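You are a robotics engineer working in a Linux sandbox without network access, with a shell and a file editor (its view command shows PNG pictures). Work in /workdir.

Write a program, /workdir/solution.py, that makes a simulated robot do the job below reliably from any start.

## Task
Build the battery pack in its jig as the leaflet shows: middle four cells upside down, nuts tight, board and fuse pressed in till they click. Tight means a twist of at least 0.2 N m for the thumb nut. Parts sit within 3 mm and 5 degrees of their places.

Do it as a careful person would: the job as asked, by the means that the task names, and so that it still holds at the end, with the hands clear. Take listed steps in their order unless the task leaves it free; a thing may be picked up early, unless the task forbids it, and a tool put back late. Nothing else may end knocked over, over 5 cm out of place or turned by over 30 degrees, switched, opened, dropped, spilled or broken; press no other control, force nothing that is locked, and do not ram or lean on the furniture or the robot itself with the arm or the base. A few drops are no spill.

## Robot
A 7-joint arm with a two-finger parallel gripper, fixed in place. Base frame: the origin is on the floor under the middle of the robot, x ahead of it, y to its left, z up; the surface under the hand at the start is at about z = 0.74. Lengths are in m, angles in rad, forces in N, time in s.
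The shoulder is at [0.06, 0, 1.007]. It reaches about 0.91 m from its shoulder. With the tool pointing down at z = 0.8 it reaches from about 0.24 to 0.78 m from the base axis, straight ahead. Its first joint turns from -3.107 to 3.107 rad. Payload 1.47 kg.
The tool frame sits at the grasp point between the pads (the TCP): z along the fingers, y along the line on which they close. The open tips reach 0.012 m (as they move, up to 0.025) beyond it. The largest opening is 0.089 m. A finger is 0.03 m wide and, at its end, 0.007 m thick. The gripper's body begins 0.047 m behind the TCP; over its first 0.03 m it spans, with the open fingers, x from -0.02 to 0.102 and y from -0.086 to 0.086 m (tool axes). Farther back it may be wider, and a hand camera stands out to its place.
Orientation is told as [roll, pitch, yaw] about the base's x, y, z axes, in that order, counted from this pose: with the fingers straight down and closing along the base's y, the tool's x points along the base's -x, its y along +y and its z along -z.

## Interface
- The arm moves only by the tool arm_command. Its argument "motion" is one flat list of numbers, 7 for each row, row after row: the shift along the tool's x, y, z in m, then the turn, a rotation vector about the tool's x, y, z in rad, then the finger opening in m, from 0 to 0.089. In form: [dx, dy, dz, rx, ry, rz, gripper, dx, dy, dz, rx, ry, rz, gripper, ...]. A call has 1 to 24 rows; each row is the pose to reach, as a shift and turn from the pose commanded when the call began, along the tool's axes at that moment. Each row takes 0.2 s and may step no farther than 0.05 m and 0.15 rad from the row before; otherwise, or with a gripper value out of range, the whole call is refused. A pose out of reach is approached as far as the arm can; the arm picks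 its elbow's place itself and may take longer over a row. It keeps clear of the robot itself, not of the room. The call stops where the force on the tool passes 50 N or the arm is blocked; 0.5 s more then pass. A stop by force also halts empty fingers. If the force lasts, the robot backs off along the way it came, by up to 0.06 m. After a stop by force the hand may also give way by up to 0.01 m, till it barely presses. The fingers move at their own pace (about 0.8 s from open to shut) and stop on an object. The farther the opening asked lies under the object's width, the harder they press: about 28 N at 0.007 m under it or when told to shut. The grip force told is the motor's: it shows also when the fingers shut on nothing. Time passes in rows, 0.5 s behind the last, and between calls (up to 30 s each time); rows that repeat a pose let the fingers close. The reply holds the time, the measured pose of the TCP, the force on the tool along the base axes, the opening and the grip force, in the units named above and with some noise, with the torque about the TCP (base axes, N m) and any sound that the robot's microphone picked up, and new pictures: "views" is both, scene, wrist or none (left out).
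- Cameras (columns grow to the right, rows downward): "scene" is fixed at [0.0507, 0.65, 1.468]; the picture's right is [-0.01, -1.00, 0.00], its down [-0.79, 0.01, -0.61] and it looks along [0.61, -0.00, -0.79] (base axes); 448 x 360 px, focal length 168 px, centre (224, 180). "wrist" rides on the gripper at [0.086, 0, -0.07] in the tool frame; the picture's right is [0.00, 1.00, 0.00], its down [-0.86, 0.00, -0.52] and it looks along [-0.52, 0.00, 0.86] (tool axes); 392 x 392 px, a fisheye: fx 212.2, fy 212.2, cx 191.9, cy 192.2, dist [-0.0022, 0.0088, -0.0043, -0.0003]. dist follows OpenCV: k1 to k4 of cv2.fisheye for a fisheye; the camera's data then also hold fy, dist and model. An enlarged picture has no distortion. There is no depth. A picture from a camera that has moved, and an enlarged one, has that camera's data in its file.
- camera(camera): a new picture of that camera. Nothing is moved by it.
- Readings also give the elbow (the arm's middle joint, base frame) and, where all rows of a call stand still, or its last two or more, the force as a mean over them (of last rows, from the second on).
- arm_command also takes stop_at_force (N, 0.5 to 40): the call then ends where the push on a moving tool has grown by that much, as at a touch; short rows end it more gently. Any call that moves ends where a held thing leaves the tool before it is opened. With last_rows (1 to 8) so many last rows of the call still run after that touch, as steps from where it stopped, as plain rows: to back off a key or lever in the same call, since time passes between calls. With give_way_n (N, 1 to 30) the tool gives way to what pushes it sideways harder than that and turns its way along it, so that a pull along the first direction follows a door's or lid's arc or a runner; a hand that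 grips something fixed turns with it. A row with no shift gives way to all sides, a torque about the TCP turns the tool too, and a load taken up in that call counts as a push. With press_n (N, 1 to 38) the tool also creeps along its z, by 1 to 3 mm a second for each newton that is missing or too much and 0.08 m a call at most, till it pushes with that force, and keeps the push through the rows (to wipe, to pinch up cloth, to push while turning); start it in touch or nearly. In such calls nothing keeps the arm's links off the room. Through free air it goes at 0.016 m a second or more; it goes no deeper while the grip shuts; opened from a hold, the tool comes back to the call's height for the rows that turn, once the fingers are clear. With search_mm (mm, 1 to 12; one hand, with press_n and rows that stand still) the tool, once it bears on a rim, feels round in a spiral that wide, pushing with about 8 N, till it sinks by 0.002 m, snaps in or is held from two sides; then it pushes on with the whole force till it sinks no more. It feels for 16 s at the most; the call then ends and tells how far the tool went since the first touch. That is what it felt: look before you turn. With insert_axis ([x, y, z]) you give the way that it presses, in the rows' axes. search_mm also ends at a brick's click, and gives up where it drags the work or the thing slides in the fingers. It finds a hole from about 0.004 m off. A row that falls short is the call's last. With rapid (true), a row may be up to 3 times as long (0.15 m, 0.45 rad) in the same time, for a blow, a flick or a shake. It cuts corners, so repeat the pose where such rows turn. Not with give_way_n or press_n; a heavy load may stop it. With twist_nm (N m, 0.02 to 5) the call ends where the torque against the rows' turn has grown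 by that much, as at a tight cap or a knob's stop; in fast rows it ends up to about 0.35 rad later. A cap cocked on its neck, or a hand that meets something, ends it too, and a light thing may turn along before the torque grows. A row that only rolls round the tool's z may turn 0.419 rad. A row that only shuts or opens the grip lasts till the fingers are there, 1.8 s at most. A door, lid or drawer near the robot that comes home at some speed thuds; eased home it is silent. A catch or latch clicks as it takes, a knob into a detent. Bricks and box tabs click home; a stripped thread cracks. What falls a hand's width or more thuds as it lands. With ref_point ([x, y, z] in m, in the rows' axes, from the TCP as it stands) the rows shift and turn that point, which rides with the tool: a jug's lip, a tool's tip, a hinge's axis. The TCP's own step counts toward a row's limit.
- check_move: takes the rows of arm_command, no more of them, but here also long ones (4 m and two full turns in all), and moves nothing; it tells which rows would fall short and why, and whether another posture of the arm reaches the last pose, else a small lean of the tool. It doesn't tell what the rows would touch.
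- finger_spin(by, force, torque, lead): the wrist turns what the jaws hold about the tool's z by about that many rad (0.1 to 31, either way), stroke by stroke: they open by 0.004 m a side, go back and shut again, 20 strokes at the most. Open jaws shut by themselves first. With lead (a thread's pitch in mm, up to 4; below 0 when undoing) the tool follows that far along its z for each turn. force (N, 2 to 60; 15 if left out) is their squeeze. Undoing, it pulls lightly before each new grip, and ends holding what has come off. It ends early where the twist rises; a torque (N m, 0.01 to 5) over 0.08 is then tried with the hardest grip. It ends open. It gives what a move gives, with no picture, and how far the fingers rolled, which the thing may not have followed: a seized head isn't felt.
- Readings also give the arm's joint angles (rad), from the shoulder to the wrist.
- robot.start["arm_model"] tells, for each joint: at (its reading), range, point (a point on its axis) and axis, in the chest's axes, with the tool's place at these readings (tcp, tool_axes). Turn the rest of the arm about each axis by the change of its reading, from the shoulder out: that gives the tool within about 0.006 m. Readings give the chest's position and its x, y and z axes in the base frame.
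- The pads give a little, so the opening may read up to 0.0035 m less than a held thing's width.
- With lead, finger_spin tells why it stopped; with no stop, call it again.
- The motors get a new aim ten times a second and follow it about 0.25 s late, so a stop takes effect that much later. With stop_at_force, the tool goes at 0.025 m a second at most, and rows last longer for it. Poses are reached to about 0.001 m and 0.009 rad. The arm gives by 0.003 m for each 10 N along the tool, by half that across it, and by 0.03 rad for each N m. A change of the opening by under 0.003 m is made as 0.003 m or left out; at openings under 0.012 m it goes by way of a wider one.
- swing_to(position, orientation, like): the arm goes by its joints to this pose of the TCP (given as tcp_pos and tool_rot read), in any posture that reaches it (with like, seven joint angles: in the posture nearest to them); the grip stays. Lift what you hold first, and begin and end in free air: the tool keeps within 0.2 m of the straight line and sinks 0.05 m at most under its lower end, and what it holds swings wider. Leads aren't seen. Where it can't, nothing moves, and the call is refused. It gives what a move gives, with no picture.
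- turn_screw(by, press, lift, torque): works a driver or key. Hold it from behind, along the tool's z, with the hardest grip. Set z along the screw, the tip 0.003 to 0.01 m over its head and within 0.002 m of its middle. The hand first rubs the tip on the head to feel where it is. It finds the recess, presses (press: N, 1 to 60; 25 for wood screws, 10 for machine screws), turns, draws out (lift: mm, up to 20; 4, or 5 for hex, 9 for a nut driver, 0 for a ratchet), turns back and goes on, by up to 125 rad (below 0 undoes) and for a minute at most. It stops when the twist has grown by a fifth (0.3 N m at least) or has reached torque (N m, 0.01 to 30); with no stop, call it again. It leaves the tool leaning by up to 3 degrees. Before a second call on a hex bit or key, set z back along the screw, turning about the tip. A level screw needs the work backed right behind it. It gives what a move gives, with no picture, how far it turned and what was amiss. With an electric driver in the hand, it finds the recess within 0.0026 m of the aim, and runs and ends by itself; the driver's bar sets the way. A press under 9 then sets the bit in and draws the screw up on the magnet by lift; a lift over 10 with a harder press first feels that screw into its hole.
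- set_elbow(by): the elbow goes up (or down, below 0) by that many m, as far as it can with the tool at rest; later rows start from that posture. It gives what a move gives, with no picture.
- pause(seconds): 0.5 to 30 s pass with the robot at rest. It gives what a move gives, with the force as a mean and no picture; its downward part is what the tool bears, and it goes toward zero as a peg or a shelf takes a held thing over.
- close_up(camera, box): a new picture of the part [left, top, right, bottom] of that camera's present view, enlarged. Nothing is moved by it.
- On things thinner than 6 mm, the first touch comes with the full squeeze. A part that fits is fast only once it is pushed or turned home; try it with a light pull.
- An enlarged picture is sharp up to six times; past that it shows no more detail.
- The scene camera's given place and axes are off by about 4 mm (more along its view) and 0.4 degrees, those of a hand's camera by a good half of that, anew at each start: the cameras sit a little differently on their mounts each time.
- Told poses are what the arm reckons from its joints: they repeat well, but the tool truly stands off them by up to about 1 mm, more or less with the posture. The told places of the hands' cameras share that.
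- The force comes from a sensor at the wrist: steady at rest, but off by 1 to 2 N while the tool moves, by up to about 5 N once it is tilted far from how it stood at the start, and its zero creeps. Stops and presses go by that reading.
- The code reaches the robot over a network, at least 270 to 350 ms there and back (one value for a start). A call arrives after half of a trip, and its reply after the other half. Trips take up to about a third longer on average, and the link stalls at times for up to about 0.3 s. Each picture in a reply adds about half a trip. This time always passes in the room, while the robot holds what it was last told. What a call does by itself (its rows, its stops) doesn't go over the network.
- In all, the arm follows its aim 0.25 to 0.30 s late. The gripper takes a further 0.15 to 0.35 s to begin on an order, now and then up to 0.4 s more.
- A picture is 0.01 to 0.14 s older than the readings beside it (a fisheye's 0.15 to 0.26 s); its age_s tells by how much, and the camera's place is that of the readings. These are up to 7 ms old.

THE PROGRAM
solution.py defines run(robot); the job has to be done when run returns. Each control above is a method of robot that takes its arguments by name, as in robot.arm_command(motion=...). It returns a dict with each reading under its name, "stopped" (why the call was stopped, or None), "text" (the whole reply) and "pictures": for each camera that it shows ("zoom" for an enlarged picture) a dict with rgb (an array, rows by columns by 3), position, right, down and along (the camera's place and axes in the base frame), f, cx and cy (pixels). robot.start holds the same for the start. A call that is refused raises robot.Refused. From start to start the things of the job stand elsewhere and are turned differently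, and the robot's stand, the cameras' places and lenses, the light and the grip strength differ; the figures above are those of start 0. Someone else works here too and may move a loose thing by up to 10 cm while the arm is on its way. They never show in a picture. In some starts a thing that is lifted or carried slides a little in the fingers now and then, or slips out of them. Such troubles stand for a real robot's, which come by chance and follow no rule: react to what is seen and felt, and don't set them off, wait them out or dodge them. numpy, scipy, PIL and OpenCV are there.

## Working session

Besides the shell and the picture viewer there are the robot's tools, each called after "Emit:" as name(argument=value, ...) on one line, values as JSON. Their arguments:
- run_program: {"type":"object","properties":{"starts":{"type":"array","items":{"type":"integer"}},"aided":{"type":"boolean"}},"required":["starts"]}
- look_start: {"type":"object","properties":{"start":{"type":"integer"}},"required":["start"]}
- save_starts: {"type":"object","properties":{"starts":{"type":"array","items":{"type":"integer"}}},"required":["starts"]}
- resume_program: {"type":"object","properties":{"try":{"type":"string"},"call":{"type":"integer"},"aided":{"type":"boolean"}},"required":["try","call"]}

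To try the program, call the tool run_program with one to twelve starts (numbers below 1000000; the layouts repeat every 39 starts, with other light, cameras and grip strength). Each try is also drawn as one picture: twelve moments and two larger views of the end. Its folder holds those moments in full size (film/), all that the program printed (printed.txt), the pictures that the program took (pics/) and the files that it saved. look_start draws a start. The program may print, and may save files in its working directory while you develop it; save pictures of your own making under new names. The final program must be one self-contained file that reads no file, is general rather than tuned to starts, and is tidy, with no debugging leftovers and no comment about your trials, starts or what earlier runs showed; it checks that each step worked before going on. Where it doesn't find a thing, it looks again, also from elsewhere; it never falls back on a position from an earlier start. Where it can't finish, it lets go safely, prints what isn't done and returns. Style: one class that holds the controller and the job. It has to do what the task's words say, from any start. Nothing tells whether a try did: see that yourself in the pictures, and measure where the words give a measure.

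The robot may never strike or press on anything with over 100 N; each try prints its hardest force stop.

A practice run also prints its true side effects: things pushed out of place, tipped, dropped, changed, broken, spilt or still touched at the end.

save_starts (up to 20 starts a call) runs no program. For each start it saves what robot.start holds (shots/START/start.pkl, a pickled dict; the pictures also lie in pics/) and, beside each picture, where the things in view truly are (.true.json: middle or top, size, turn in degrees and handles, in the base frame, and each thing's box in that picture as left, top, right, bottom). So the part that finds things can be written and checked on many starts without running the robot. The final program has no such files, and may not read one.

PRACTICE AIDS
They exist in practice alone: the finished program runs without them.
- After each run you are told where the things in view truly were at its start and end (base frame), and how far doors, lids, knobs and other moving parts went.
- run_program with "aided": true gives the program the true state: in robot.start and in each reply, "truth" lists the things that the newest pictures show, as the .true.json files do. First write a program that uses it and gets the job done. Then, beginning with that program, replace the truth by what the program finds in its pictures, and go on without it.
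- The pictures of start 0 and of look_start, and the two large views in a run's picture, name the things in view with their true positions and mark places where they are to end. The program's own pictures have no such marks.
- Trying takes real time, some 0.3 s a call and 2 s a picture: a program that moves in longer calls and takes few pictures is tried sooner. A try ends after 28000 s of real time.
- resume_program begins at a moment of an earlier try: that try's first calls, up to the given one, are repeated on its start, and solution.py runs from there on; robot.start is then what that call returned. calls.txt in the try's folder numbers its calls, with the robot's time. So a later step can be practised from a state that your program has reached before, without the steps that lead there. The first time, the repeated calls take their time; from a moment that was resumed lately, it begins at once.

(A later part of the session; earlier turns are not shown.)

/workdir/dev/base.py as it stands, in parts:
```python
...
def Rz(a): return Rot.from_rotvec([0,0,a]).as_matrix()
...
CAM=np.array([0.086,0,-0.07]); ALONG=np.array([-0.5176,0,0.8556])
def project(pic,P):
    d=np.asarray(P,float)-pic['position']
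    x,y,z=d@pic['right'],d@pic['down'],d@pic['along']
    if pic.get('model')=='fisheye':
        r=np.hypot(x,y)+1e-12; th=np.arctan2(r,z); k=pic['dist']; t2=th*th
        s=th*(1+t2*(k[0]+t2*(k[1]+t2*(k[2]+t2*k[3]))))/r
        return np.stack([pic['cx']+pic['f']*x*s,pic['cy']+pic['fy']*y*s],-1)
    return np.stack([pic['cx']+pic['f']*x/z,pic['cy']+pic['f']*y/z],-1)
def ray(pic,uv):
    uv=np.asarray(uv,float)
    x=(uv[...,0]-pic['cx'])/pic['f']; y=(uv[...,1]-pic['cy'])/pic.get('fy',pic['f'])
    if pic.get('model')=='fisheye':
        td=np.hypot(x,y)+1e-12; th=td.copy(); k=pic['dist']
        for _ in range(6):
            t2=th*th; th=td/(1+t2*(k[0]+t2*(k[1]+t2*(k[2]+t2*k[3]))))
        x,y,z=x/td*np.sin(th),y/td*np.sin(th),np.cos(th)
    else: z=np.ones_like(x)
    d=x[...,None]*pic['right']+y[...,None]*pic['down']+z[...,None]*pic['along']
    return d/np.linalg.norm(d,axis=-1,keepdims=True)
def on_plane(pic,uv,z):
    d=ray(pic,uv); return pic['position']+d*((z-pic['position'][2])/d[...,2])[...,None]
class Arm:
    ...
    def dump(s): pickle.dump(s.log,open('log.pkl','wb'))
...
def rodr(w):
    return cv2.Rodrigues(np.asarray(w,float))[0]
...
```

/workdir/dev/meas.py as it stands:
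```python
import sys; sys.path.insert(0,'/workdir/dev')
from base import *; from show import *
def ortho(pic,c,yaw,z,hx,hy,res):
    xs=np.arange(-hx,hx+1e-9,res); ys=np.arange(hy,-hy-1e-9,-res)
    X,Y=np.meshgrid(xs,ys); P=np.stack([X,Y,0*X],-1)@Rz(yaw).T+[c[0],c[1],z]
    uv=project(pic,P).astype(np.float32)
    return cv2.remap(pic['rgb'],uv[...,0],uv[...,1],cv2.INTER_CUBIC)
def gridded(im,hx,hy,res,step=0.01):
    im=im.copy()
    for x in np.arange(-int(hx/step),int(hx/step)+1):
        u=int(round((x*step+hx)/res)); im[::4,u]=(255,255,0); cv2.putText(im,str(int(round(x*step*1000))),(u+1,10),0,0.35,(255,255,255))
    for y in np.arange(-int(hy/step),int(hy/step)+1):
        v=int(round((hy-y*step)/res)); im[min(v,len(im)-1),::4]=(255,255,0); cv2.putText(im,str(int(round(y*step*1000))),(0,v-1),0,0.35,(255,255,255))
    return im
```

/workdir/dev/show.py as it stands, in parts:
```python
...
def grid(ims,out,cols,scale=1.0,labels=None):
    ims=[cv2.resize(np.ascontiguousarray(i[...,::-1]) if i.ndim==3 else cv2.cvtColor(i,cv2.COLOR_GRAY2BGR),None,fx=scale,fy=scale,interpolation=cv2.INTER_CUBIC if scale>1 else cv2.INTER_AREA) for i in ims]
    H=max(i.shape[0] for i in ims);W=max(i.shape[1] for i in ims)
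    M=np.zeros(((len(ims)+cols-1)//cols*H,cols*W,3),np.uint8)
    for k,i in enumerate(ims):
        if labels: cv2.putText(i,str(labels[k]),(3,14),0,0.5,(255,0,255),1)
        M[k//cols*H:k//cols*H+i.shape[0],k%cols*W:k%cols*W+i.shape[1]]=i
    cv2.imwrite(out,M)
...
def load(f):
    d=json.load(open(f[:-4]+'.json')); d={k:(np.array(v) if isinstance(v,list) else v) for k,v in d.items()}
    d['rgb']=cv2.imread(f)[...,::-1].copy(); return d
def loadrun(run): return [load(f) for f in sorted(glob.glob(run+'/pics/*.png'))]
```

View /workdir/pics/a.png

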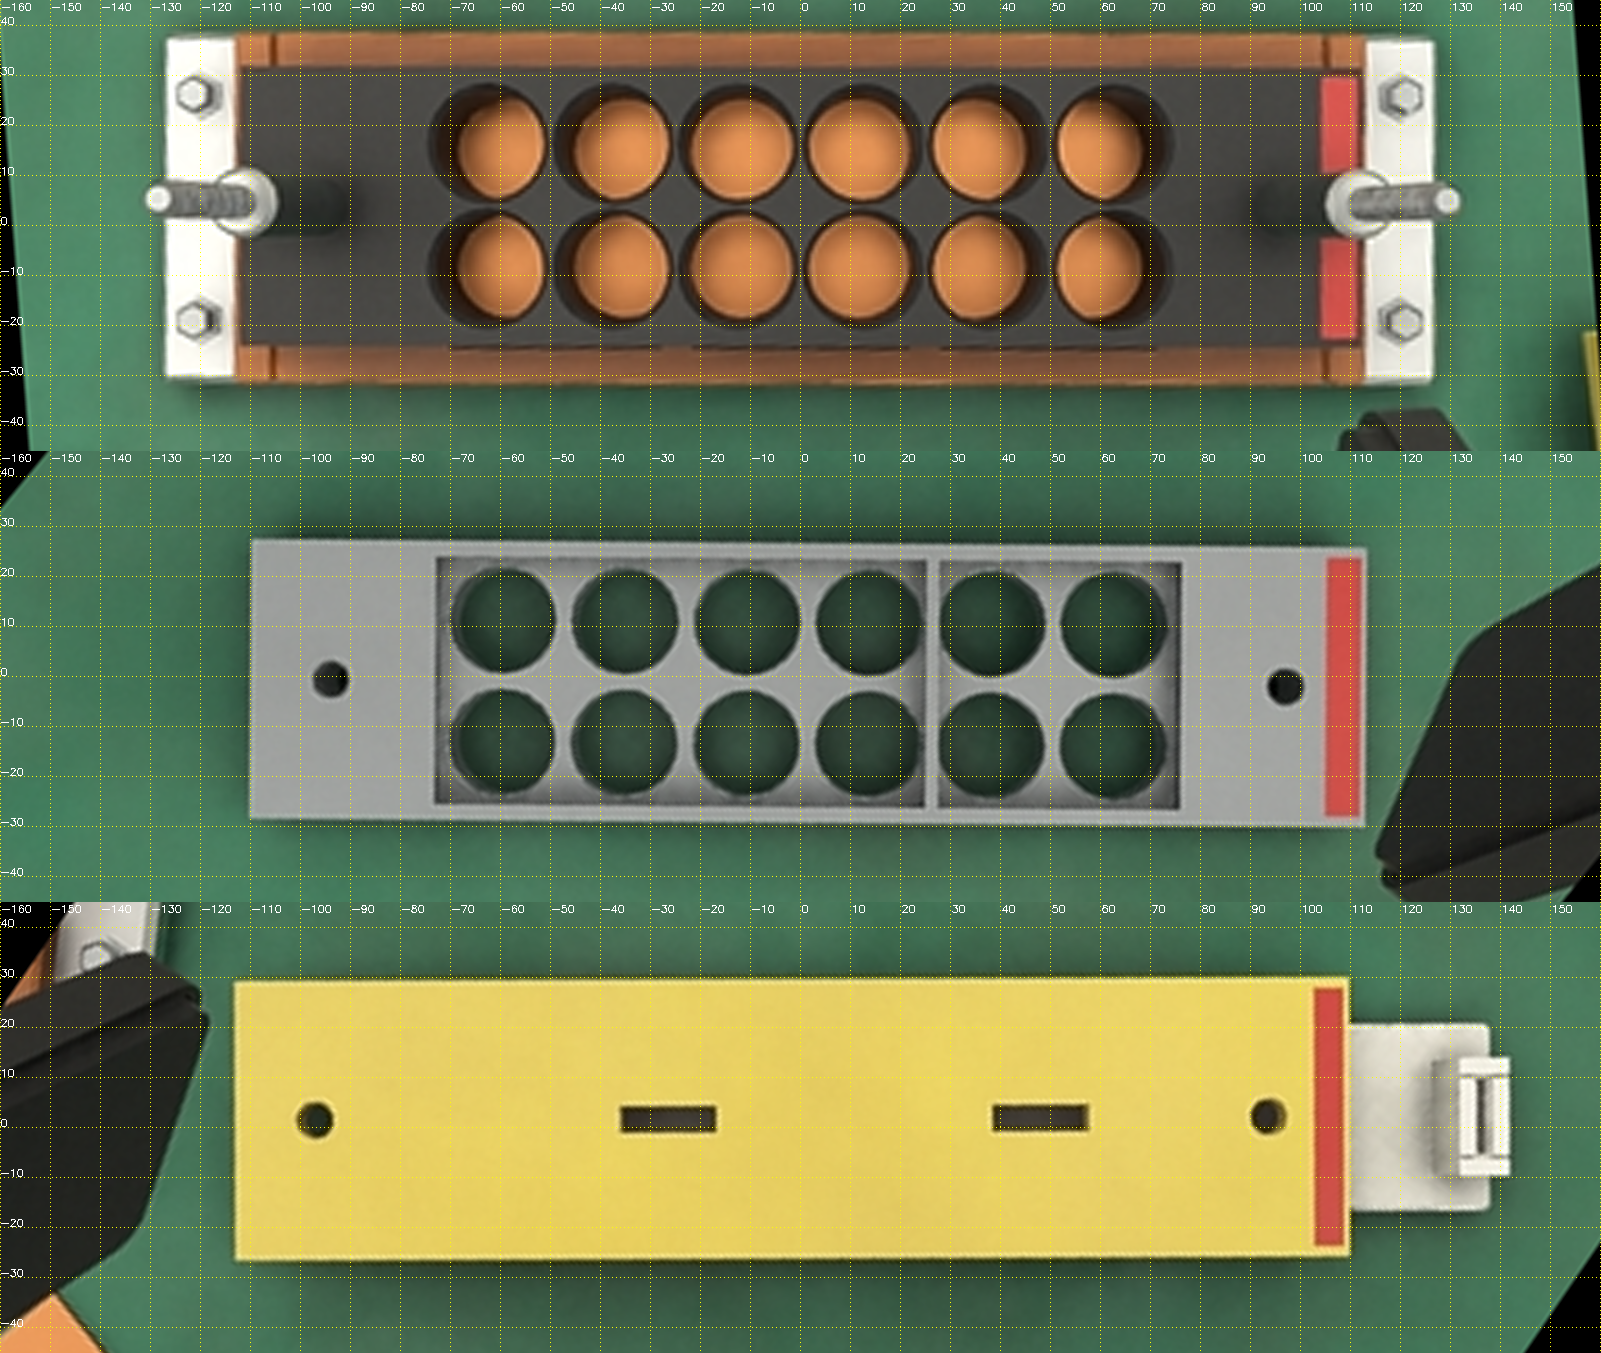

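```bash
cd /workdir; cat > dev/v0.py <<'EOF'
import sys; sys.path.insert(0,'/workdir/dev')
from meas import *
from scipy.optimize import least_squares
BRIGHT=np.array([1,1,1])/3.; RED=np.array([1,-.6,-.4]); ANY=np.zeros(3)
def pose(x=0,y=0,z=0,yaw=0):
    T=np.eye(4); T[:3,:3]=Rz(yaw); T[:3,3]=x,y,z; return T
def twist(v):
    T=np.eye(4); T[:3,:3]=rodr(v[3:]); T[:3,3]=v[:3]; return T
def apply(T,P): return np.asarray(P)@T[:3,:3].T+T[:3,3]
inv=np.linalg.inv
def rows(P,T,O,w):
    return np.hstack([np.broadcast_to(np.asarray(v,float),P.shape) for v in (P,T,O,w)])
def line(a,b,out,w,n):
    a,b=np.array(a,float),np.array(b,float)
    return rows(a+np.outer((np.arange(n)+1)/(n+1),b-a),(b-a)/np.linalg.norm(b-a),out,w)
def ring(x,y,z,r,w,n=16):
    t=np.arange(n)*2*np.pi/n; o=np.c_[np.cos(t),np.sin(t),0*t]
    return rows(o*r+[x,y,z],np.c_[-o[:,1],o[:,0],0*t],o,w)
def rect(x0,x1,y0,y1,z,w,nx,ny):
    return np.vstack([line((x0,y0,z),(x1,y0,z),(0,-1,0),w,nx),line((x0,y1,z),(x1,y1,z),(0,1,0),w,nx),line((x0,y0,z),(x0,y1,z),(-1,0,0),w,ny),line((x1,y0,z),(x1,y1,z),(1,0,0),w,ny)])
def shaft(x,y,z0,z1,r,eye,w,n):
    d=eye[:2]-[x,y]; L=np.linalg.norm(d); d=d/L; c=min(r/L,1); s=np.sqrt(1-c*c); out=[]
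    for k in (-1,1):
        o=np.r_[c*d+k*s*np.array([-d[1],d[0]]),0]; b=np.array([x,y,0])+o*r
        out.append(line(b+[0,0,z0],b+[0,0,z1],o,w,n))
    return np.vstack(out)
def camT(pic):
    T=np.eye(4); T[:3,:3]=Rot.from_matrix(np.c_[pic['right'],pic['down'],pic['along']]).as_matrix(); T[:3,3]=pic['position']; return T
def moved(pic,T):
    q=dict(pic); q['position']=T[:3,3]; q['right'],q['down'],q['along']=T[:3,:3].T; return q
def trace(pic,E,T,reach):
    X=apply(T,E[:,:3]); R=T[:3,:3]; uv=project(pic,X)
    t=project(pic,X+1e-4*E[:,3:6]@R.T)-uv; tl=np.linalg.norm(t,axis=1); t/=tl[:,None]+1e-12; n=np.c_[t[:,1],-t[:,0]]
    o=((project(pic,X+1e-4*E[:,6:9]@R.T)-uv)*n).sum(1); n*=np.sign(o)[:,None]
    s=np.arange(-reach-1.5,reach+1.6,0.5); img=pic['rgb'].astype(np.float32)/255
    prof=0
    for k in (-1,0,1):
        m=(uv[:,None]+s[None,:,None]*n[:,None]+k*t[:,None]).astype(np.float32)
        prof=prof+cv2.remap(img,m[...,0],m[...,1],cv2.INTER_CUBIC)/3
    g=prof[:,:-4]-prof[:,4:]; s=s[2:-2]; W=E[:,9:12]
    g=np.where(W.any(1)[:,None],(g*W[:,None]).sum(2),np.linalg.norm(g,axis=2)/1.73)
    peak=(g[:,1:-1]>=g[:,:-2])&(g[:,1:-1]>g[:,2:])
    k=np.argmax(peak*g[:,1:-1]*np.exp(-0.5*(s[1:-1]/reach)**2),1)+1; i=np.arange(len(k))
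    a,b,c=g[i,k-1],g[i,k],g[i,k+1]
    off=s[k]+0.25*(a-c)/np.minimum(a-2*b+c,-1e-6)
    ok=peak[i,k-1]&(b>0.03)&(uv>4).all(1)&(uv<387).all(1)&(abs(off)<reach+.5)
    hit=uv+np.clip(off,-reach,reach)[:,None]*n
    N=np.cross(ray(pic,hit-t),ray(pic,hit+t)); N/=np.linalg.norm(N,axis=1,keepdims=True)+1e-12
    return ok,N@camT(pic)[:3,:3],hit,uv
def bundle(pics,shape,T0,g0,free,delta=None,reaches=(8,4,2.5,2),sv=(4e-4,1e-3),fitdelta=True,sig=(1,1,1,1e-6,1e-6,1)):
    keys=list(free); n=len(pics); delta=np.zeros(6) if delta is None else delta
    x=np.r_[delta,np.zeros(6),[g0[k] for k in keys],np.zeros(6*n)]
    def un(x):
        g=dict(g0); g.update(zip(keys,x[12:12+len(keys)])); e=x[12+len(keys):].reshape(n,6)
        return g,T0@twist(x[6:12]),[camT(p)@twist(x[:6])@twist(e[i]) for i,p in enumerate(pics)],e
    for reach in reaches:
        g,T,C,e=un(x); M=[]; eyes=[apply(inv(T),c[:3,3]) for c in C]
        for p,c,eye in zip(pics,C,eyes): M.append(trace(moved(p,c),shape(eye,g),T,reach*max(1,p['f']/600)))
        def res(x):
            g,T,C,e=un(x); out=[]
            for p,c,m,eye in zip(pics,C,M,eyes):
                X=apply(inv(c)@T,shape(eye,g)[m[0],:3]); r=(X*m[1][m[0]]).sum(1)/np.linalg.norm(X,axis=1)*p['f']
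                s=reach/4; out.append(np.sign(r)*s*np.sqrt(np.log1p((r/s)**2))/0.7)
            return np.concatenate(out+[(e/np.repeat(sv,3)).ravel(),(x[:6]-delta)/(np.repeat([3e-3,5e-3],3) if fitdelta else 1e-6),x[6:12]/sig])
        x=least_squares(res,x,x_scale=1e-3,max_nfev=12,method='lm' if 0 else 'trf').x
    g,T,C,e=un(x); ims=[]
    for p,c,m,eye in zip(pics,C,M,eyes):
        im=cv2.resize(p['rgb'],None,fx=2,fy=2,interpolation=cv2.INTER_CUBIC); uv=project(moved(p,c),apply(T,shape(eye,g)[:,:3]))
        for u,h,ok in zip(uv,m[2],m[0]):
            if abs(u).max()<1e4: cv2.circle(im,tuple(int(v) for v in (u*2+.5)*8),10,(0,255,255) if ok and np.linalg.norm(u-h)<1 else (255,0,255),-1,cv2.LINE_AA,3)
        ims.append(im)
    return x[:6],T,g,e,ims
EOF
cat > dev/c1.py <<'EOF'
from v0 import *
np.set_printoptions(suppress=True,linewidth=200,precision=2)
P=loadrun('runs/005_start0'); pics=P[2:22:2]+P[3:22:2]+[P[31],P[33]]
def shape(eye,g):
    z=g['top']; E=[rect(g['s0'],g['s1'],-g['sy'],g['sy'],z,RED,2,14)]
    for i in range(6):
        for j in (-1,1): E.append(ring((i-2.5)*g['pitch'],j*g['py'],z,g['rp'],-BRIGHT,12))
    for k in (-1,1):
        x=k*.096
        E+=[shaft(x,0,g['zs']+.005,g['zt']-.003,g['rs'],eye,ANY,8),ring(x,0,g['zt'],g['rt'],BRIGHT,8),ring(x,0,g['zs'],g['rsh'],ANY,12)]
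        for j in (-1,1): E.append(line((-.1,j*g['hy'],z),(.1,j*g['hy'],z),(0,j,0),ANY,12))
    for j in (-1,1): E.append(line((j*g['px'],-.03,g['pz']),(j*g['px'],.03,g['pz']),(j,0,0),BRIGHT,12))
    return np.vstack(E)
g0=dict(top=.772,s0=.105,s1=.111,sy=.026,pitch=.025,py=.0125,rp=.012,zs=.81,zt=.841,rs=.003,rt=.002,rsh=.006,hy=.028,px=.14,pz=.745)
d,T,g,e,ims=bundle(pics,shape,pose(.392,.384,0,np.radians(-45)),g0,g0,sig=(1,1,1e-6,1e-6,1e-6,1))
print(d*1000,T[:3,3]*1000,np.degrees(np.arctan2(T[1,0],T[0,0]))); print({k:round(float(v)*1000,2) for k,v in g.items()}); print(e*1000)
pickle.dump((d,T,g),open('dev/cal0.pkl','wb'))
grid([ims[i] for i in (1,12,13,-2)],'pics/a.png',2)
EOF
time python3 dev/c1.py
```

```text
[ 0.69  0.16 -1.14 -1.34  3.28 -4.38] [395.65 382.3   -0.  ] -44.83740716243626
{'top': 773.41, 's0': 103.93, 's1': 111.16, 'sy': 26.08, 'pitch': 24.99, 'py': 12.52, 'rp': 12.1, 'zs': 810.48, 'zt': 840.68, 'rs': 2.85, 'rt': 1.76, 'rsh': 5.92, 'hy': 28.08, 'px': 139.03, 'pz': 747.74}
[[ 0.31  0.17 -0.01 -0.32  0.49  0.05]
 [ 0.18  0.31 -0.27 -0.56  0.35  0.  ]
 [ 0.14  0.31 -0.38 -0.51  0.31 -0.12]
 [ 0.33  0.26 -0.04 -0.53  0.63  0.11]
 [ 0.09  0.37 -0.44 -0.92  0.43 -0.33]
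 [ 0.04  0.12 -0.14 -0.56  0.17 -0.2 ]
 [ 0.14  0.65  0.08 -1.64  0.23 -0.09]
 [ 0.25  0.21 -0.13 -0.13  0.4  -0.17]
 [ 0.45  0.27  0.01 -0.31  0.94  0.08]
 [ 0.13  0.25 -0.1  -0.43  0.05 -0.16]
 [-0.06 -0.31  0.35  0.53 -0.18  0.01]
 [-0.18 -0.31 -0.17  0.52 -0.36 -0.02]
 [-0.23 -0.3   0.32  0.83 -0.46  0.12]
 [-0.14 -0.3   0.08  0.74 -0.28  0.33]
 [-0.25 -0.16  0.19  0.4  -0.66  0.24]
 [-0.27 -0.34  0.21  0.98 -0.34  0.08]
 [-0.39  0.01  0.02  0.11 -0.67  0.06]
 [-0.17 -0.24  0.36  0.57 -0.4   0.08]
 [ 0.08 -0.25  0.18  0.67  0.31  0.2 ]
 [-0.36 -0.34 -0.26  0.11 -0.75 -0.09]
 [-0.05 -0.09 -0.18  0.03 -0.03 -0.23]
 [-0.05 -0.3   0.29  0.38 -0.05 -0.15]]
real	3m7.333s
user	3m16.536s
sys	0m0.321s
```

View /workdir/pics/a.png

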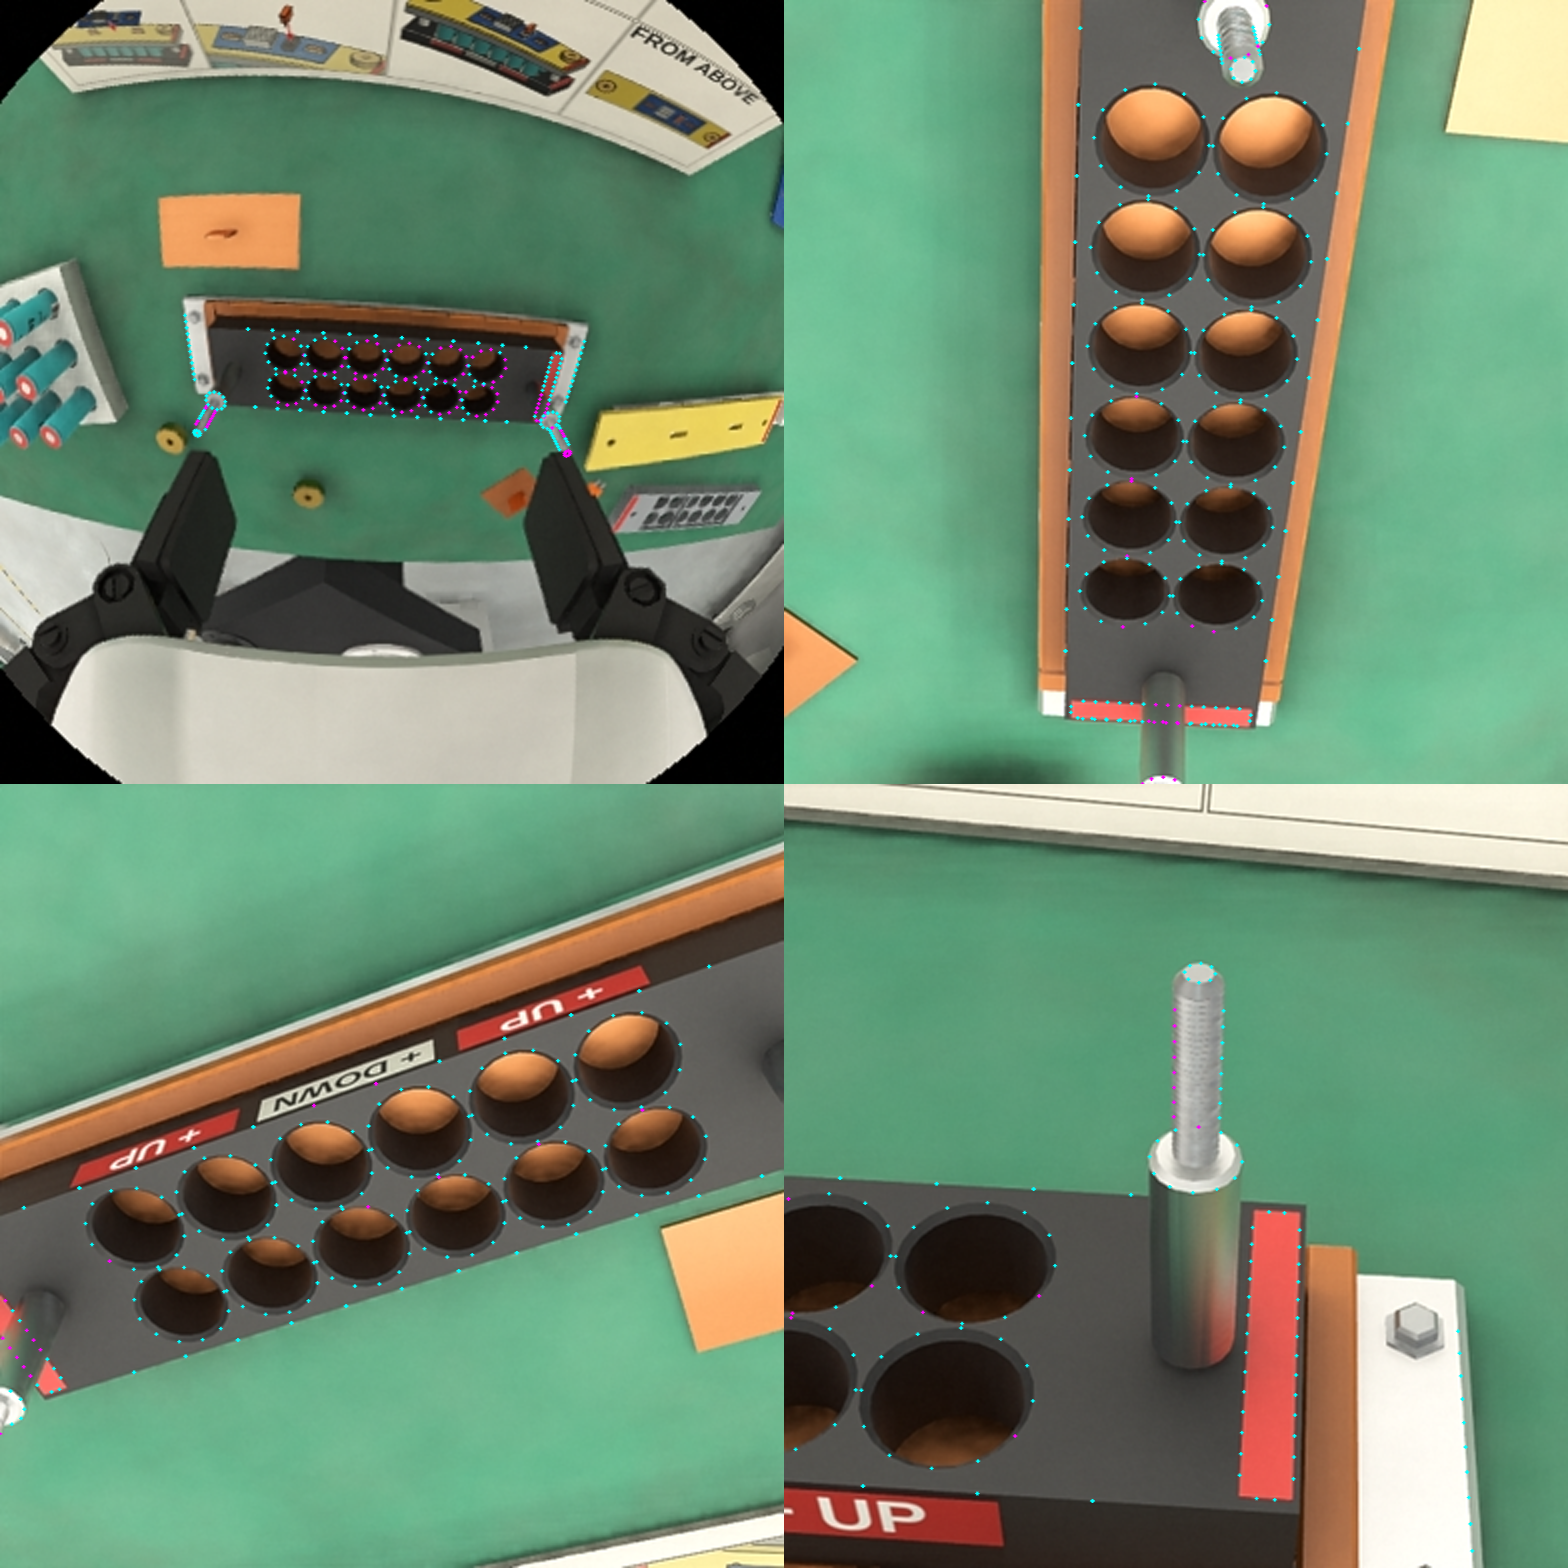

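```bash
cd /workdir; python3 - <<'EOF'
s=open('dev/base.py').read()
s=s.replace("pic['cx']+pic['f']*x*s,pic['cy']+pic['fy']*y*s","pic['cx']-.5+pic['f']*x*s,pic['cy']-.5+pic['fy']*y*s").replace("pic['cx']+pic['f']*x/z,pic['cy']+pic['f']*y/z","pic['cx']-.5+pic['f']*x/z,pic['cy']-.5+pic['f']*y/z").replace("uv=np.asarray(uv,float)\n","uv=np.asarray(uv,float)+.5\n")
open('dev/base.py','w').write(s)
s=open('dev/v0.py').read()
s=s[:s.index('def bundle')]+'''
def bundle(pics,shape,T,g,free,delta=None,reaches=(8,4,2.5,2),sv=(3e-4,5e-4),fitdelta=True,sig=(1,1,1,1e-7,1e-7,1),zoom=2):
    keys=list(free); n=len(pics); d=np.zeros(6) if delta is None else delta.copy(); g=dict(g); e=np.zeros((n,6)); K=len(keys)
    pri=np.r_[np.repeat([3e-3,5e-3],3) if fitdelta else [1e-7]*6,sig,[0.003]*K,np.tile(np.repeat(sv,3),n)]
    for reach in reaches:
        C=[camT(p)@twist(d)@twist(e[i]) for i,p in enumerate(pics)]; eyes=[apply(inv(T),c[:3,3]) for c in C]
        M=[trace(moved(p,c),shape(eye,g),T,reach*max(1,p['f']/600)) for p,c,eye in zip(pics,C,eyes)]
        D=[[(shape(eye,{**g,k:g[k]+1e-5})[:,:3]-shape(eye,g)[:,:3])/1e-5 for k in keys] for eye in eyes]
        for it in range(5):
            H=np.diag(1/pri**2); b=-np.r_[d*fitdelta,np.zeros(6+K),e.ravel()]/pri**2
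            for i,p in enumerate(pics):
                ok,N=M[i][:2]; N=N[ok]; A=inv(camT(p)@twist(d)@twist(e[i]))@T; P=shape(eyes[i],g)[ok,:3]; X=apply(A,P); m=N@A[:3,:3]
                k=p['f']/np.linalg.norm(X,axis=1); r=(X*N).sum(1)*k
                J=np.zeros((len(r),len(pri))); J[:,:6]=J[:,12+K+6*i:18+K+6*i]=-np.c_[N,np.cross(X,N)]; J[:,6:12]=np.c_[m,np.cross(P,m)]
                for j in range(K): J[:,12+j]=(D[i][j][ok]*m).sum(1)
                J*=k[:,None]; w=1/(1+(r/(reach/4))**2)**2/0.5
                H+=J.T@(J*w[:,None]); b-=J.T@(w*r)
            x=np.linalg.solve(H,b); d+=x[:6]; T=T@twist(x[6:12]); e+=x[12+K:].reshape(n,6)
            for j,k in enumerate(keys): g[k]+=x[12+j]
    ims=[]
    for i,p in enumerate(pics):
        im=cv2.resize(p['rgb'],None,fx=zoom,fy=zoom,interpolation=cv2.INTER_CUBIC); uv=project(moved(p,camT(p)@twist(d)@twist(e[i])),apply(T,shape(eyes[i],g)[:,:3]))
        for u,h,ok in zip(uv,M[i][2],M[i][0]):
            if abs(u).max()<1e4: cv2.circle(im,tuple(int(v) for v in ((u+.5)*zoom-.5)*8),10,(0,255,255) if ok and np.linalg.norm(u-h)<1 else (255,0,255),-1,cv2.LINE_AA,3)
        ims.append(im)
    return d,T,g,e,ims
def tri(obs,d):
    A=np.zeros((3,3)); b=np.zeros(3); R=[]
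    for p,uv in obs:
        q=moved(p,camT(p)@twist(d)); r=ray(q,uv); M=np.eye(3)-np.outer(r,r); A+=M; b+=M@q['position']
    return np.linalg.solve(A,b)
def report(T,g): print('pose',(T[:3,3]*1000).round(2),np.degrees(np.arctan2(T[1,0],T[0,0])).round(2),{k:round(float(v)*1000,2) for k,v in g.items()})
'''
open('dev/v0.py','w').write(s)
EOF
time python3 dev/c1.py
cat > dev/c2.py <<'EOF'
from v0 import *
np.set_printoptions(suppress=True,linewidth=200,precision=2)
d,_,_=pickle.load(open('dev/cal0.pkl','rb'))
P=loadrun('runs/005_start0'); L=[e['pic'] for e in pickle.load(open('runs/004_start0/log.pkl','rb'))]
out=[]
def upper(eye,g):
    z=g['top']; E=[rect(g['s0'],g['s1'],-g['sy'],g['sy'],z,RED,2,14),rect(-g['hx'],g['hx'],-g['hy'],g['hy'],z,BRIGHT,30,8),rect(g['a0'],g['a1'],-g['ay'],g['ay'],z,-BRIGHT,14,8),rect(g['b0'],g['b1'],-g['ay'],g['ay'],z,-BRIGHT,8,8)]
    for i in range(6):
        for j in (-1,1): E.append(ring((i-2.5)*.025,j*.0125,g['floor'],g['rp'],-BRIGHT,12))
    for k in (-1,1): E.append(ring(k*g['st'],0,z,g['rh'],-BRIGHT,12))
    return np.vstack(E)
g=dict(top=.754,s0=.104,s1=.111,sy=.026,hx=.112,hy=.028,a0=-.075,a1=.024,b0=.026,b1=.075,ay=.0247,floor=.749,rp=.011,st=.096,rh=.0035)
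_,T,g,e,ims=bundle([L[20],L[22],L[24],P[39],P[41]],upper,pose(.539,.018,0,np.radians(131.6)),g,g,d,(4,2.5,2,2),fitdelta=False,sig=(1,1,1e-7,1e-7,1e-7,1)); report(T,g); out+=ims[-1:]
def lid(eye,g):
    z=g['top']; E=[rect(g['s0'],g['s1'],-g['sy'],g['sy'],z,np.array([0,-1,0]),2,14),rect(-g['hx'],g['hx'],-g['hy'],g['hy'],z,BRIGHT,30,8)]
    for k in ('a','b'): E.append(rect(g[k]-g['sl'],g[k]+g['sl'],-g['sw'],g['sw'],z,-BRIGHT,8,2))
    for k in (-1,1): E.append(ring(k*g['st'],0,z,g['rh'],-BRIGHT,12))
    return np.vstack(E)
g=dict(top=.763,s0=.105,s1=.111,sy=.026,hx=.112,hy=.028,a=-.025,b=.05,sl=.0095,sw=.0027,st=.096,rh=.0035)
_,T,g,e,ims=bundle([L[26],L[28],L[30],P[43]],lid,pose(.566,.155,0,np.radians(-37.8)),g,g,d,(4,2.5,2,2),fitdelta=False,sig=(1,1,1e-7,1e-7,1e-7,1)); report(T,g); out+=ims[-1:]
def strip(eye,g):
    return np.vstack([rect(-g['hx'],g['hx'],-g['hy'],g['hy'],g['z'],RED,15,15),rect(-g['tx'],g['tx'],-g['ty'],g['ty'],g['tz'],ANY,8,2)])
g=dict(hx=.023,hy=.024,z=.741,tx=.006,ty=.001,tz=.76)
_,T,g,e,ims=bundle([L[38],L[40],L[42]],strip,pose(.393,.2,0,np.radians(-179)),g,g,d,(8,4,2.5,2,2),fitdelta=False,sig=(1,1,1e-7,1e-7,1e-7,1)); report(T,g); out+=ims[-1:]
def board(eye,g):
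    E=[rect(-g['hx'],g['hx'],-g['hy'],g['hy'],g['z'],np.array([0,-1,1]),25,12),rect(g['f0'],g['f1'],-g['fy'],g['fy'],g['fz'],ANY,6,10)]
    for k in range(6): y=(k-2.5)*g['fp']; E.append(rect(g['h0'],g['h1'],y-g['ft'],y+g['ft'],g['hz'],BRIGHT,6,1))
    for x in (g['c0'],g['c1']):
        for j in (-1,1): E.append(rect(x-g['cl'],x+g['cl'],j*g['cy']-g['ct'],j*g['cy']+g['ct'],g['cz'],np.array([1,0,-.5]),5,1))
    return np.vstack(E)
b=moved(L[56],camT(L[56])@twist(d)); cs=on_plane(b,np.array([[433-372,1558-1488],[549-372,1517-1488],[650-372,1790-1488],[534-372,1834-1488]])/.95,.743)
c=cs.mean(0); v=cs[0]+cs[1]-cs[2]-cs[3]; yaw=np.arctan2(v[1],v[0]); print(c,np.degrees(yaw))
out.append(gridded(ortho(moved(P[37],camT(P[37])@twist(d)),c,yaw,.755,.039,.039,.0001),.039,.039,.0001,.005))
g=dict(hx=.052,hy=.022,z=.743,f0=.009,f1=.019,fy=.012,fz=.752,fp=.0046,ft=.0007,h0=-.022,h1=.002,hz=.757,c0=-.0375,c1=.0375,cl=.008,cy=.003,ct=.0007,cz=.748)
_,T,g,e,ims=bundle([L[56],L[58],L[60],P[33],P[35],P[37]],board,pose(c[0],c[1],0,yaw),g,g,d,(8,6,4,4,2.5,2,2),fitdelta=False,sig=(1,1,1e-7,1e-7,1e-7,1)); report(T,g); out+=ims[-3:-1]
grid(out,'pics/a.png',3,0.8)
EOF
time python3 dev/c2.py
```

```text
[ 0.78  0.14 -1.15  0.23  1.35 -3.44] [395.67 382.33   0.  ] -44.89312797893351
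{'top': 773.58, 's0': 103.88, 's1': 111.08, 'sy': 26.05, 'pitch': 24.99, 'py': 12.52, 'rp': 12.11, 'zs': 810.52, 'zt': 840.68, 'rs': 2.89, 'rt': 1.76, 'rsh': 5.92, 'hy': 28.03, 'px': 138.86, 'pz': 748.02}
[[ 0.16  0.02 -0.   -0.02  0.12  0.02]
 [-0.02  0.17 -0.1  -0.11  0.02  0.04]
 [ 0.06  0.12 -0.14 -0.14  0.05 -0.01]
 [ 0.23  0.11  0.01 -0.09  0.16 -0.05]
 [-0.08  0.1  -0.04 -0.11 -0.01 -0.05]
 [-0.11  0.01  0.03 -0.03 -0.06 -0.01]
 [ 0.    0.45  0.1  -0.45 -0.01 -0.01]
 [ 0.11  0.04 -0.06  0.02  0.07 -0.05]
 [ 0.33  0.11  0.05 -0.04  0.28  0.02]
 [-0.07  0.15 -0.03 -0.1  -0.09 -0.02]
 [ 0.06 -0.23  0.15  0.16  0.04 -0.01]
 [-0.08 -0.17 -0.19  0.14 -0.06 -0.06]
 [-0.13 -0.19  0.07  0.2  -0.13 -0.  ]
 [-0.   -0.15  0.02  0.17 -0.01  0.11]
 [-0.22  0.01  0.   -0.03 -0.13  0.04]
 [-0.17 -0.22  0.12  0.26 -0.07 -0.  ]
 [-0.25  0.13 -0.03 -0.15 -0.24 -0.04]
 [-0.05 -0.16  0.11  0.14 -0.07  0.04]
 [ 0.23 -0.19 -0.01  0.18  0.19  0.1 ]
 [-0.29 -0.05 -0.21 -0.04 -0.24 -0.1 ]
 [ 0.12  0.08 -0.   -0.04  0.09 -0.01]
 [ 0.18 -0.13  0.16  0.07  0.1  -0.01]]
pose [538.78  18.11   0.  ] 131.74 {'top': 753.97, 's0': 104.07, 's1': 111.2, 'sy': 26.09, 'hx': 112.25, 'hy': 28.09, 'a0': -75.05, 'a1': 23.75, 'b0': 26.24, 'b1': 74.96, 'ay': 24.97, 'floor': 749.26, 'rp': 10.93, 'st': 96.02, 'rh': 3.56}
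pose [566.23 155.64   0.  ] -37.62 {'top': 763.55, 's0': 104.78, 's1': 110.66, 'sy': 25.95, 'hx': 111.95, 'hy': 28.05, 'a': -25.04, 'b': 49.77, 'sl': 9.62, 'sw': 2.62, 'st': 95.75, 'rh': 3.55}
pose [393.05 200.46   0.  ] -178.69 {'hx': 23.26, 'hy': 23.86, 'z': 741.47, 'tx': 5.52, 'ty': 1.04, 'tz': 759.96}
[0.77 0.3  0.74] 43.057360731282415
pose [765.77 298.72   0.  ] 42.86 {'hx': 52.19, 'hy': 22.1, 'z': 745.65, 'f0': 11.0, 'f1': 17.92, 'fy': 12.04, 'fz': 754.76, 'fp': 4.89, 'ft': 0.85, 'h0': -23.04, 'h1': 1.09, 'hz': 758.83, 'c0': -37.49, 'c1': 37.56, 'cl': 8.09, 'cy': 3.5, 'ct': 0.79, 'cz': 750.8}
real	0m4.204s
user	0m5.247s
sys	0m0.164s

real	0m3.887s
user	0m5.500s
sys	0m0.148s
```

View /workdir/pics/a.png

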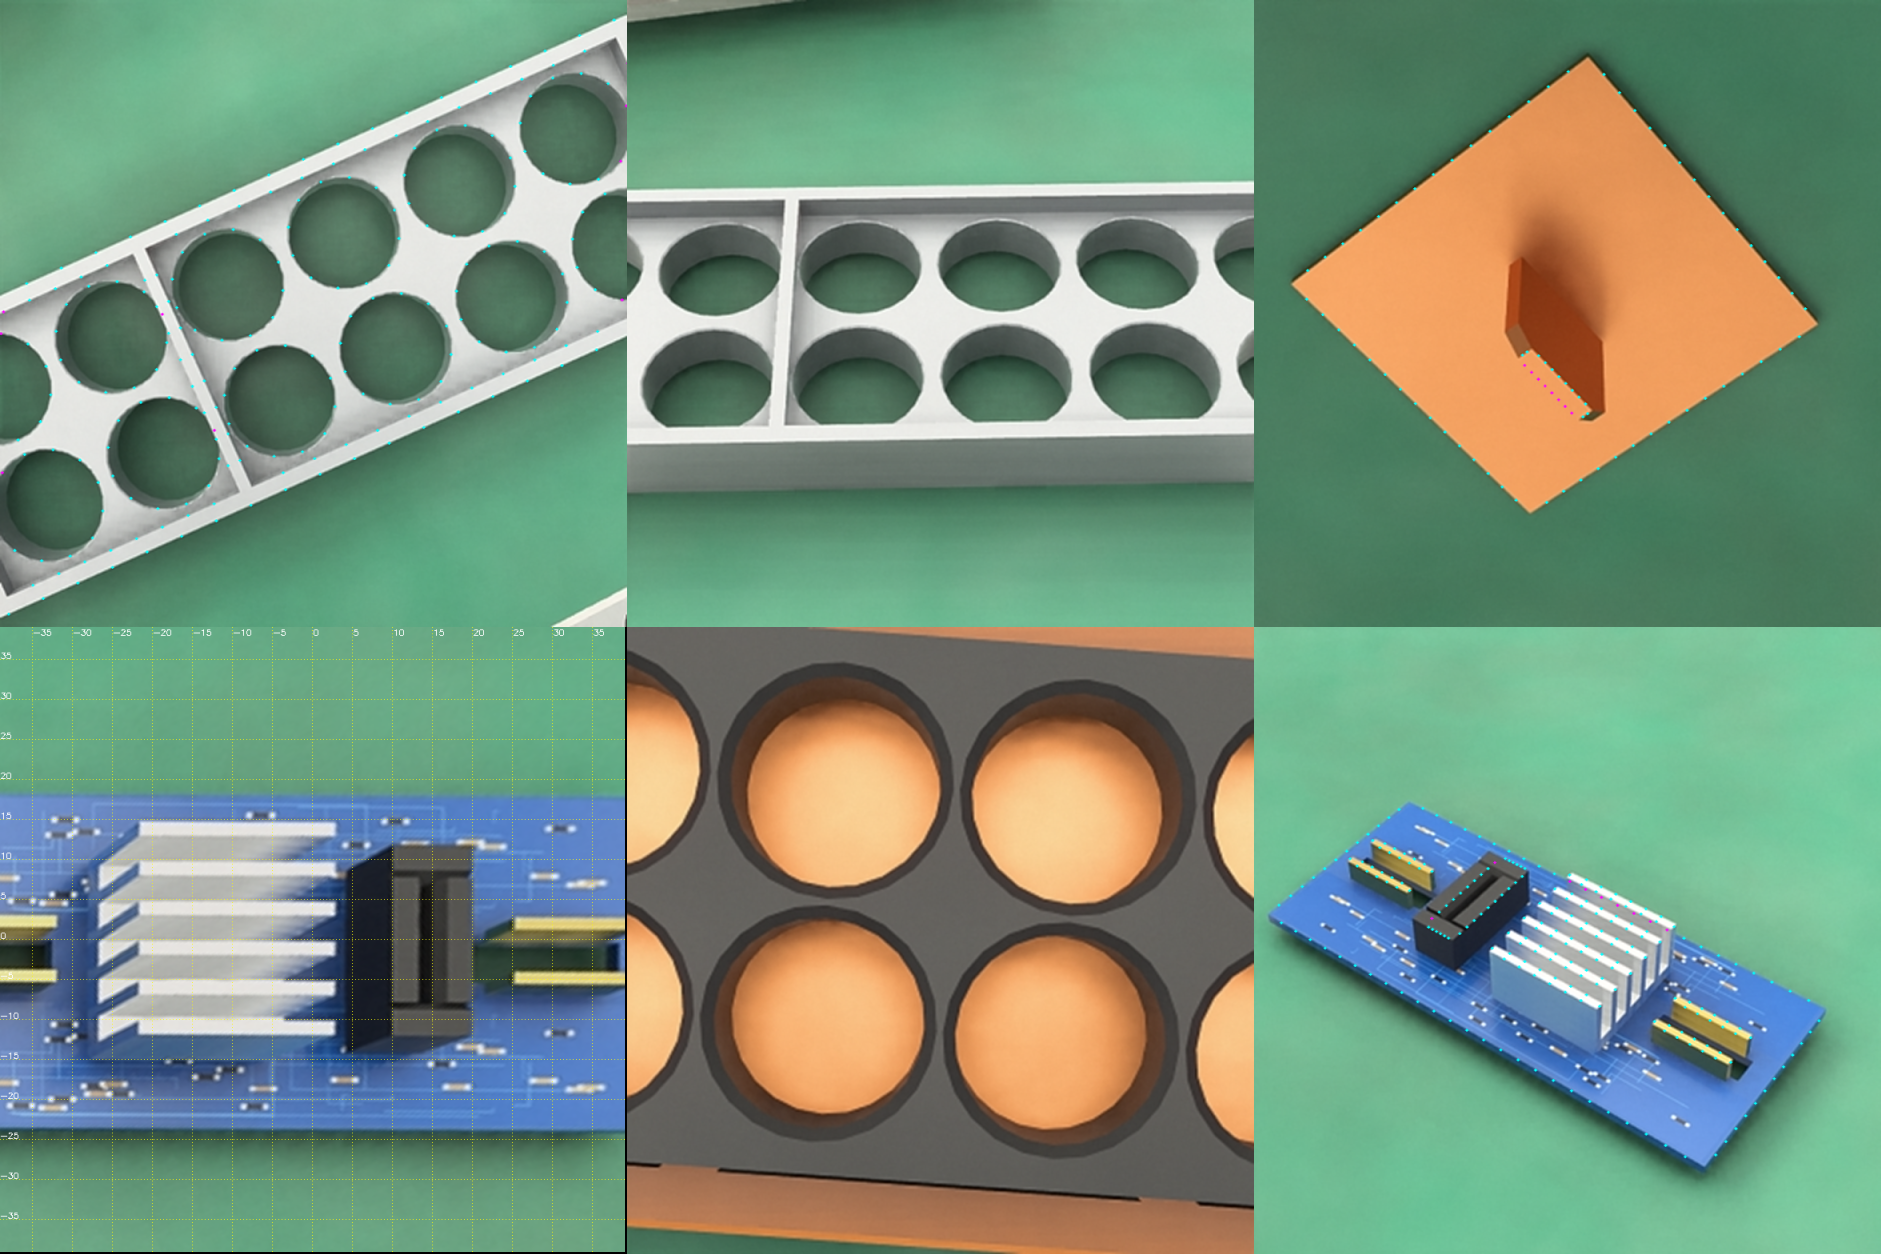

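```bash
cd /workdir
cat > dev/c3.py <<'EOF'
from v0 import *
np.set_printoptions(suppress=True,linewidth=200,precision=2)
d,_,_=pickle.load(open('dev/cal0.pkl','rb'))
P=loadrun('runs/005_start0'); LL=pickle.load(open('runs/004_start0/log.pkl','rb')); L=[e['pic'] for e in LL]
cal=lambda p: moved(p,camT(p)@twist(d))
out=[]
def fuse(eye,g):
    E=[line((g['x0'],k*g['hy'],g['z']),(g['x1'],k*g['hy'],g['z']),(0,k,0),RED,8) for k in (-1,1)]
    E+=[line((g['x0'],-.008,g['zh']),(g['x0'],.008,g['zh']),(-1,0,0),RED,10)]
    for k in (-1,1):
        E.append(rect(g['x1'],g['x2'],k*g['by']-g['bw'],k*g['by']+g['bw'],g['zb'],np.array([0,0,1.]),6,6))
    return np.vstack(E)
b=cal(L[50]); cs=on_plane(b,np.array([[1288-1116,1310-1116],[1295-1116,1253-1116]])/.95,.744); v=cs[1]-cs[0]; yaw=np.arctan2(v[1],v[0])
g=dict(x0=-.006,x1=.006,x2=.0125,hy=.0093,z=.744,zh=.744,by=.0046,bw=.0026,zb=.743)
_,T,g,e,ims=bundle([L[50],L[52],L[54]],fuse,pose(*cs[0][:2],0,yaw),g,list(g)[1:],d,(8,4,2.5,2,2),fitdelta=False,sig=(1,1,1e-7,1e-7,1e-7,1)); report(T,g); out+=ims[-1:]
out.append(gridded(ortho(b,T[:2,3],np.arctan2(T[1,0],T[0,0]),.744,.0196,.0196,.00005),.0196,.0196,.00005,.002))
out.append(cv2.resize(P[45]['rgb'] if len(P)>45 else P[-1]['rgb'],None,fx=2,fy=2,interpolation=cv2.INTER_CUBIC))
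def nut(eye,g): return np.vstack([ring(0,0,g['z'],g['r'],RED,24),ring(0,0,g['z'],g['rh'],-BRIGHT,16)])
g=dict(z=.755,r=.0123,rh=.0033); c=on_plane(cal(L[44]),np.array([182,1301-1116])/.95,.755)
_,T,g,e,ims=bundle([L[44],L[46],L[48]],nut,pose(*c[:2]),g,g,d,(4,2.5,2,2),fitdelta=False,sig=(1,1,1e-7,1e-7,1e-7,1e-7)); report(T,g)
def cell(eye,g): return np.vstack([ring(0,0,g['z'],g['r'],RED,24),ring(0,0,g['z2'],g['rh'],np.array([0,1,0]),16)])
g=dict(z=.814,z2=.814,r=.010,rh=.005)
_,T,g,e,ims=bundle([L[62],L[61],P[22],P[0+1]],cell,pose(.186,.581),g,g,d,(4,2.5,2,2),fitdelta=False,sig=(1,1,1e-7,1e-7,1e-7,1e-7)); report(T,g); out+=ims[:1]
CT=np.eye(4); CT[:3,:3]=np.array([[0,1,0],[-.8556,0,-.5176],[-.5176,0,.8556]]).T; CT[:3,3]=CAM
for i,gap,tip in ((23,.089,.012),(27,.0207,.0245)):
    p=moved(P[i],CT@twist(d)); im=cv2.resize(p['rgb'],None,fx=2,fy=2,interpolation=cv2.INTER_CUBIC)
    for k in (-1,1):
        for y in (gap/2,gap/2+.007):
            Q=np.array([[-.015,k*y,tip-.04],[-.015,k*y,tip],[.015,k*y,tip],[.015,k*y,tip-.04]])
            cv2.polylines(im,[((project(p,Q)+.5)*2).astype(np.int32)],True,(255,0,255),1)
    out.append((255*(im/255.)**.6).astype(np.uint8))
grid(out,'pics/a.png',3,0.8)
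EOF
time python3 dev/c3.py
```

```text
pose [452.44 147.31   0.  ] 13.81 {'x0': -6.0, 'x1': 6.38, 'x2': 12.98, 'hy': 9.24, 'z': 743.9, 'zh': 745.17, 'by': 4.6, 'bw': 2.66, 'zb': 742.23}
pose [264.43 329.24   0.  ] -0.0 {'z': 755.14, 'r': 11.96, 'rh': 3.34}
pose [185.54 581.61  -0.  ] -0.0 {'z': 812.9, 'z2': 813.36, 'r': 9.53, 'rh': 4.29}
real	0m1.201s
user	0m1.238s
sys	0m0.170s
```

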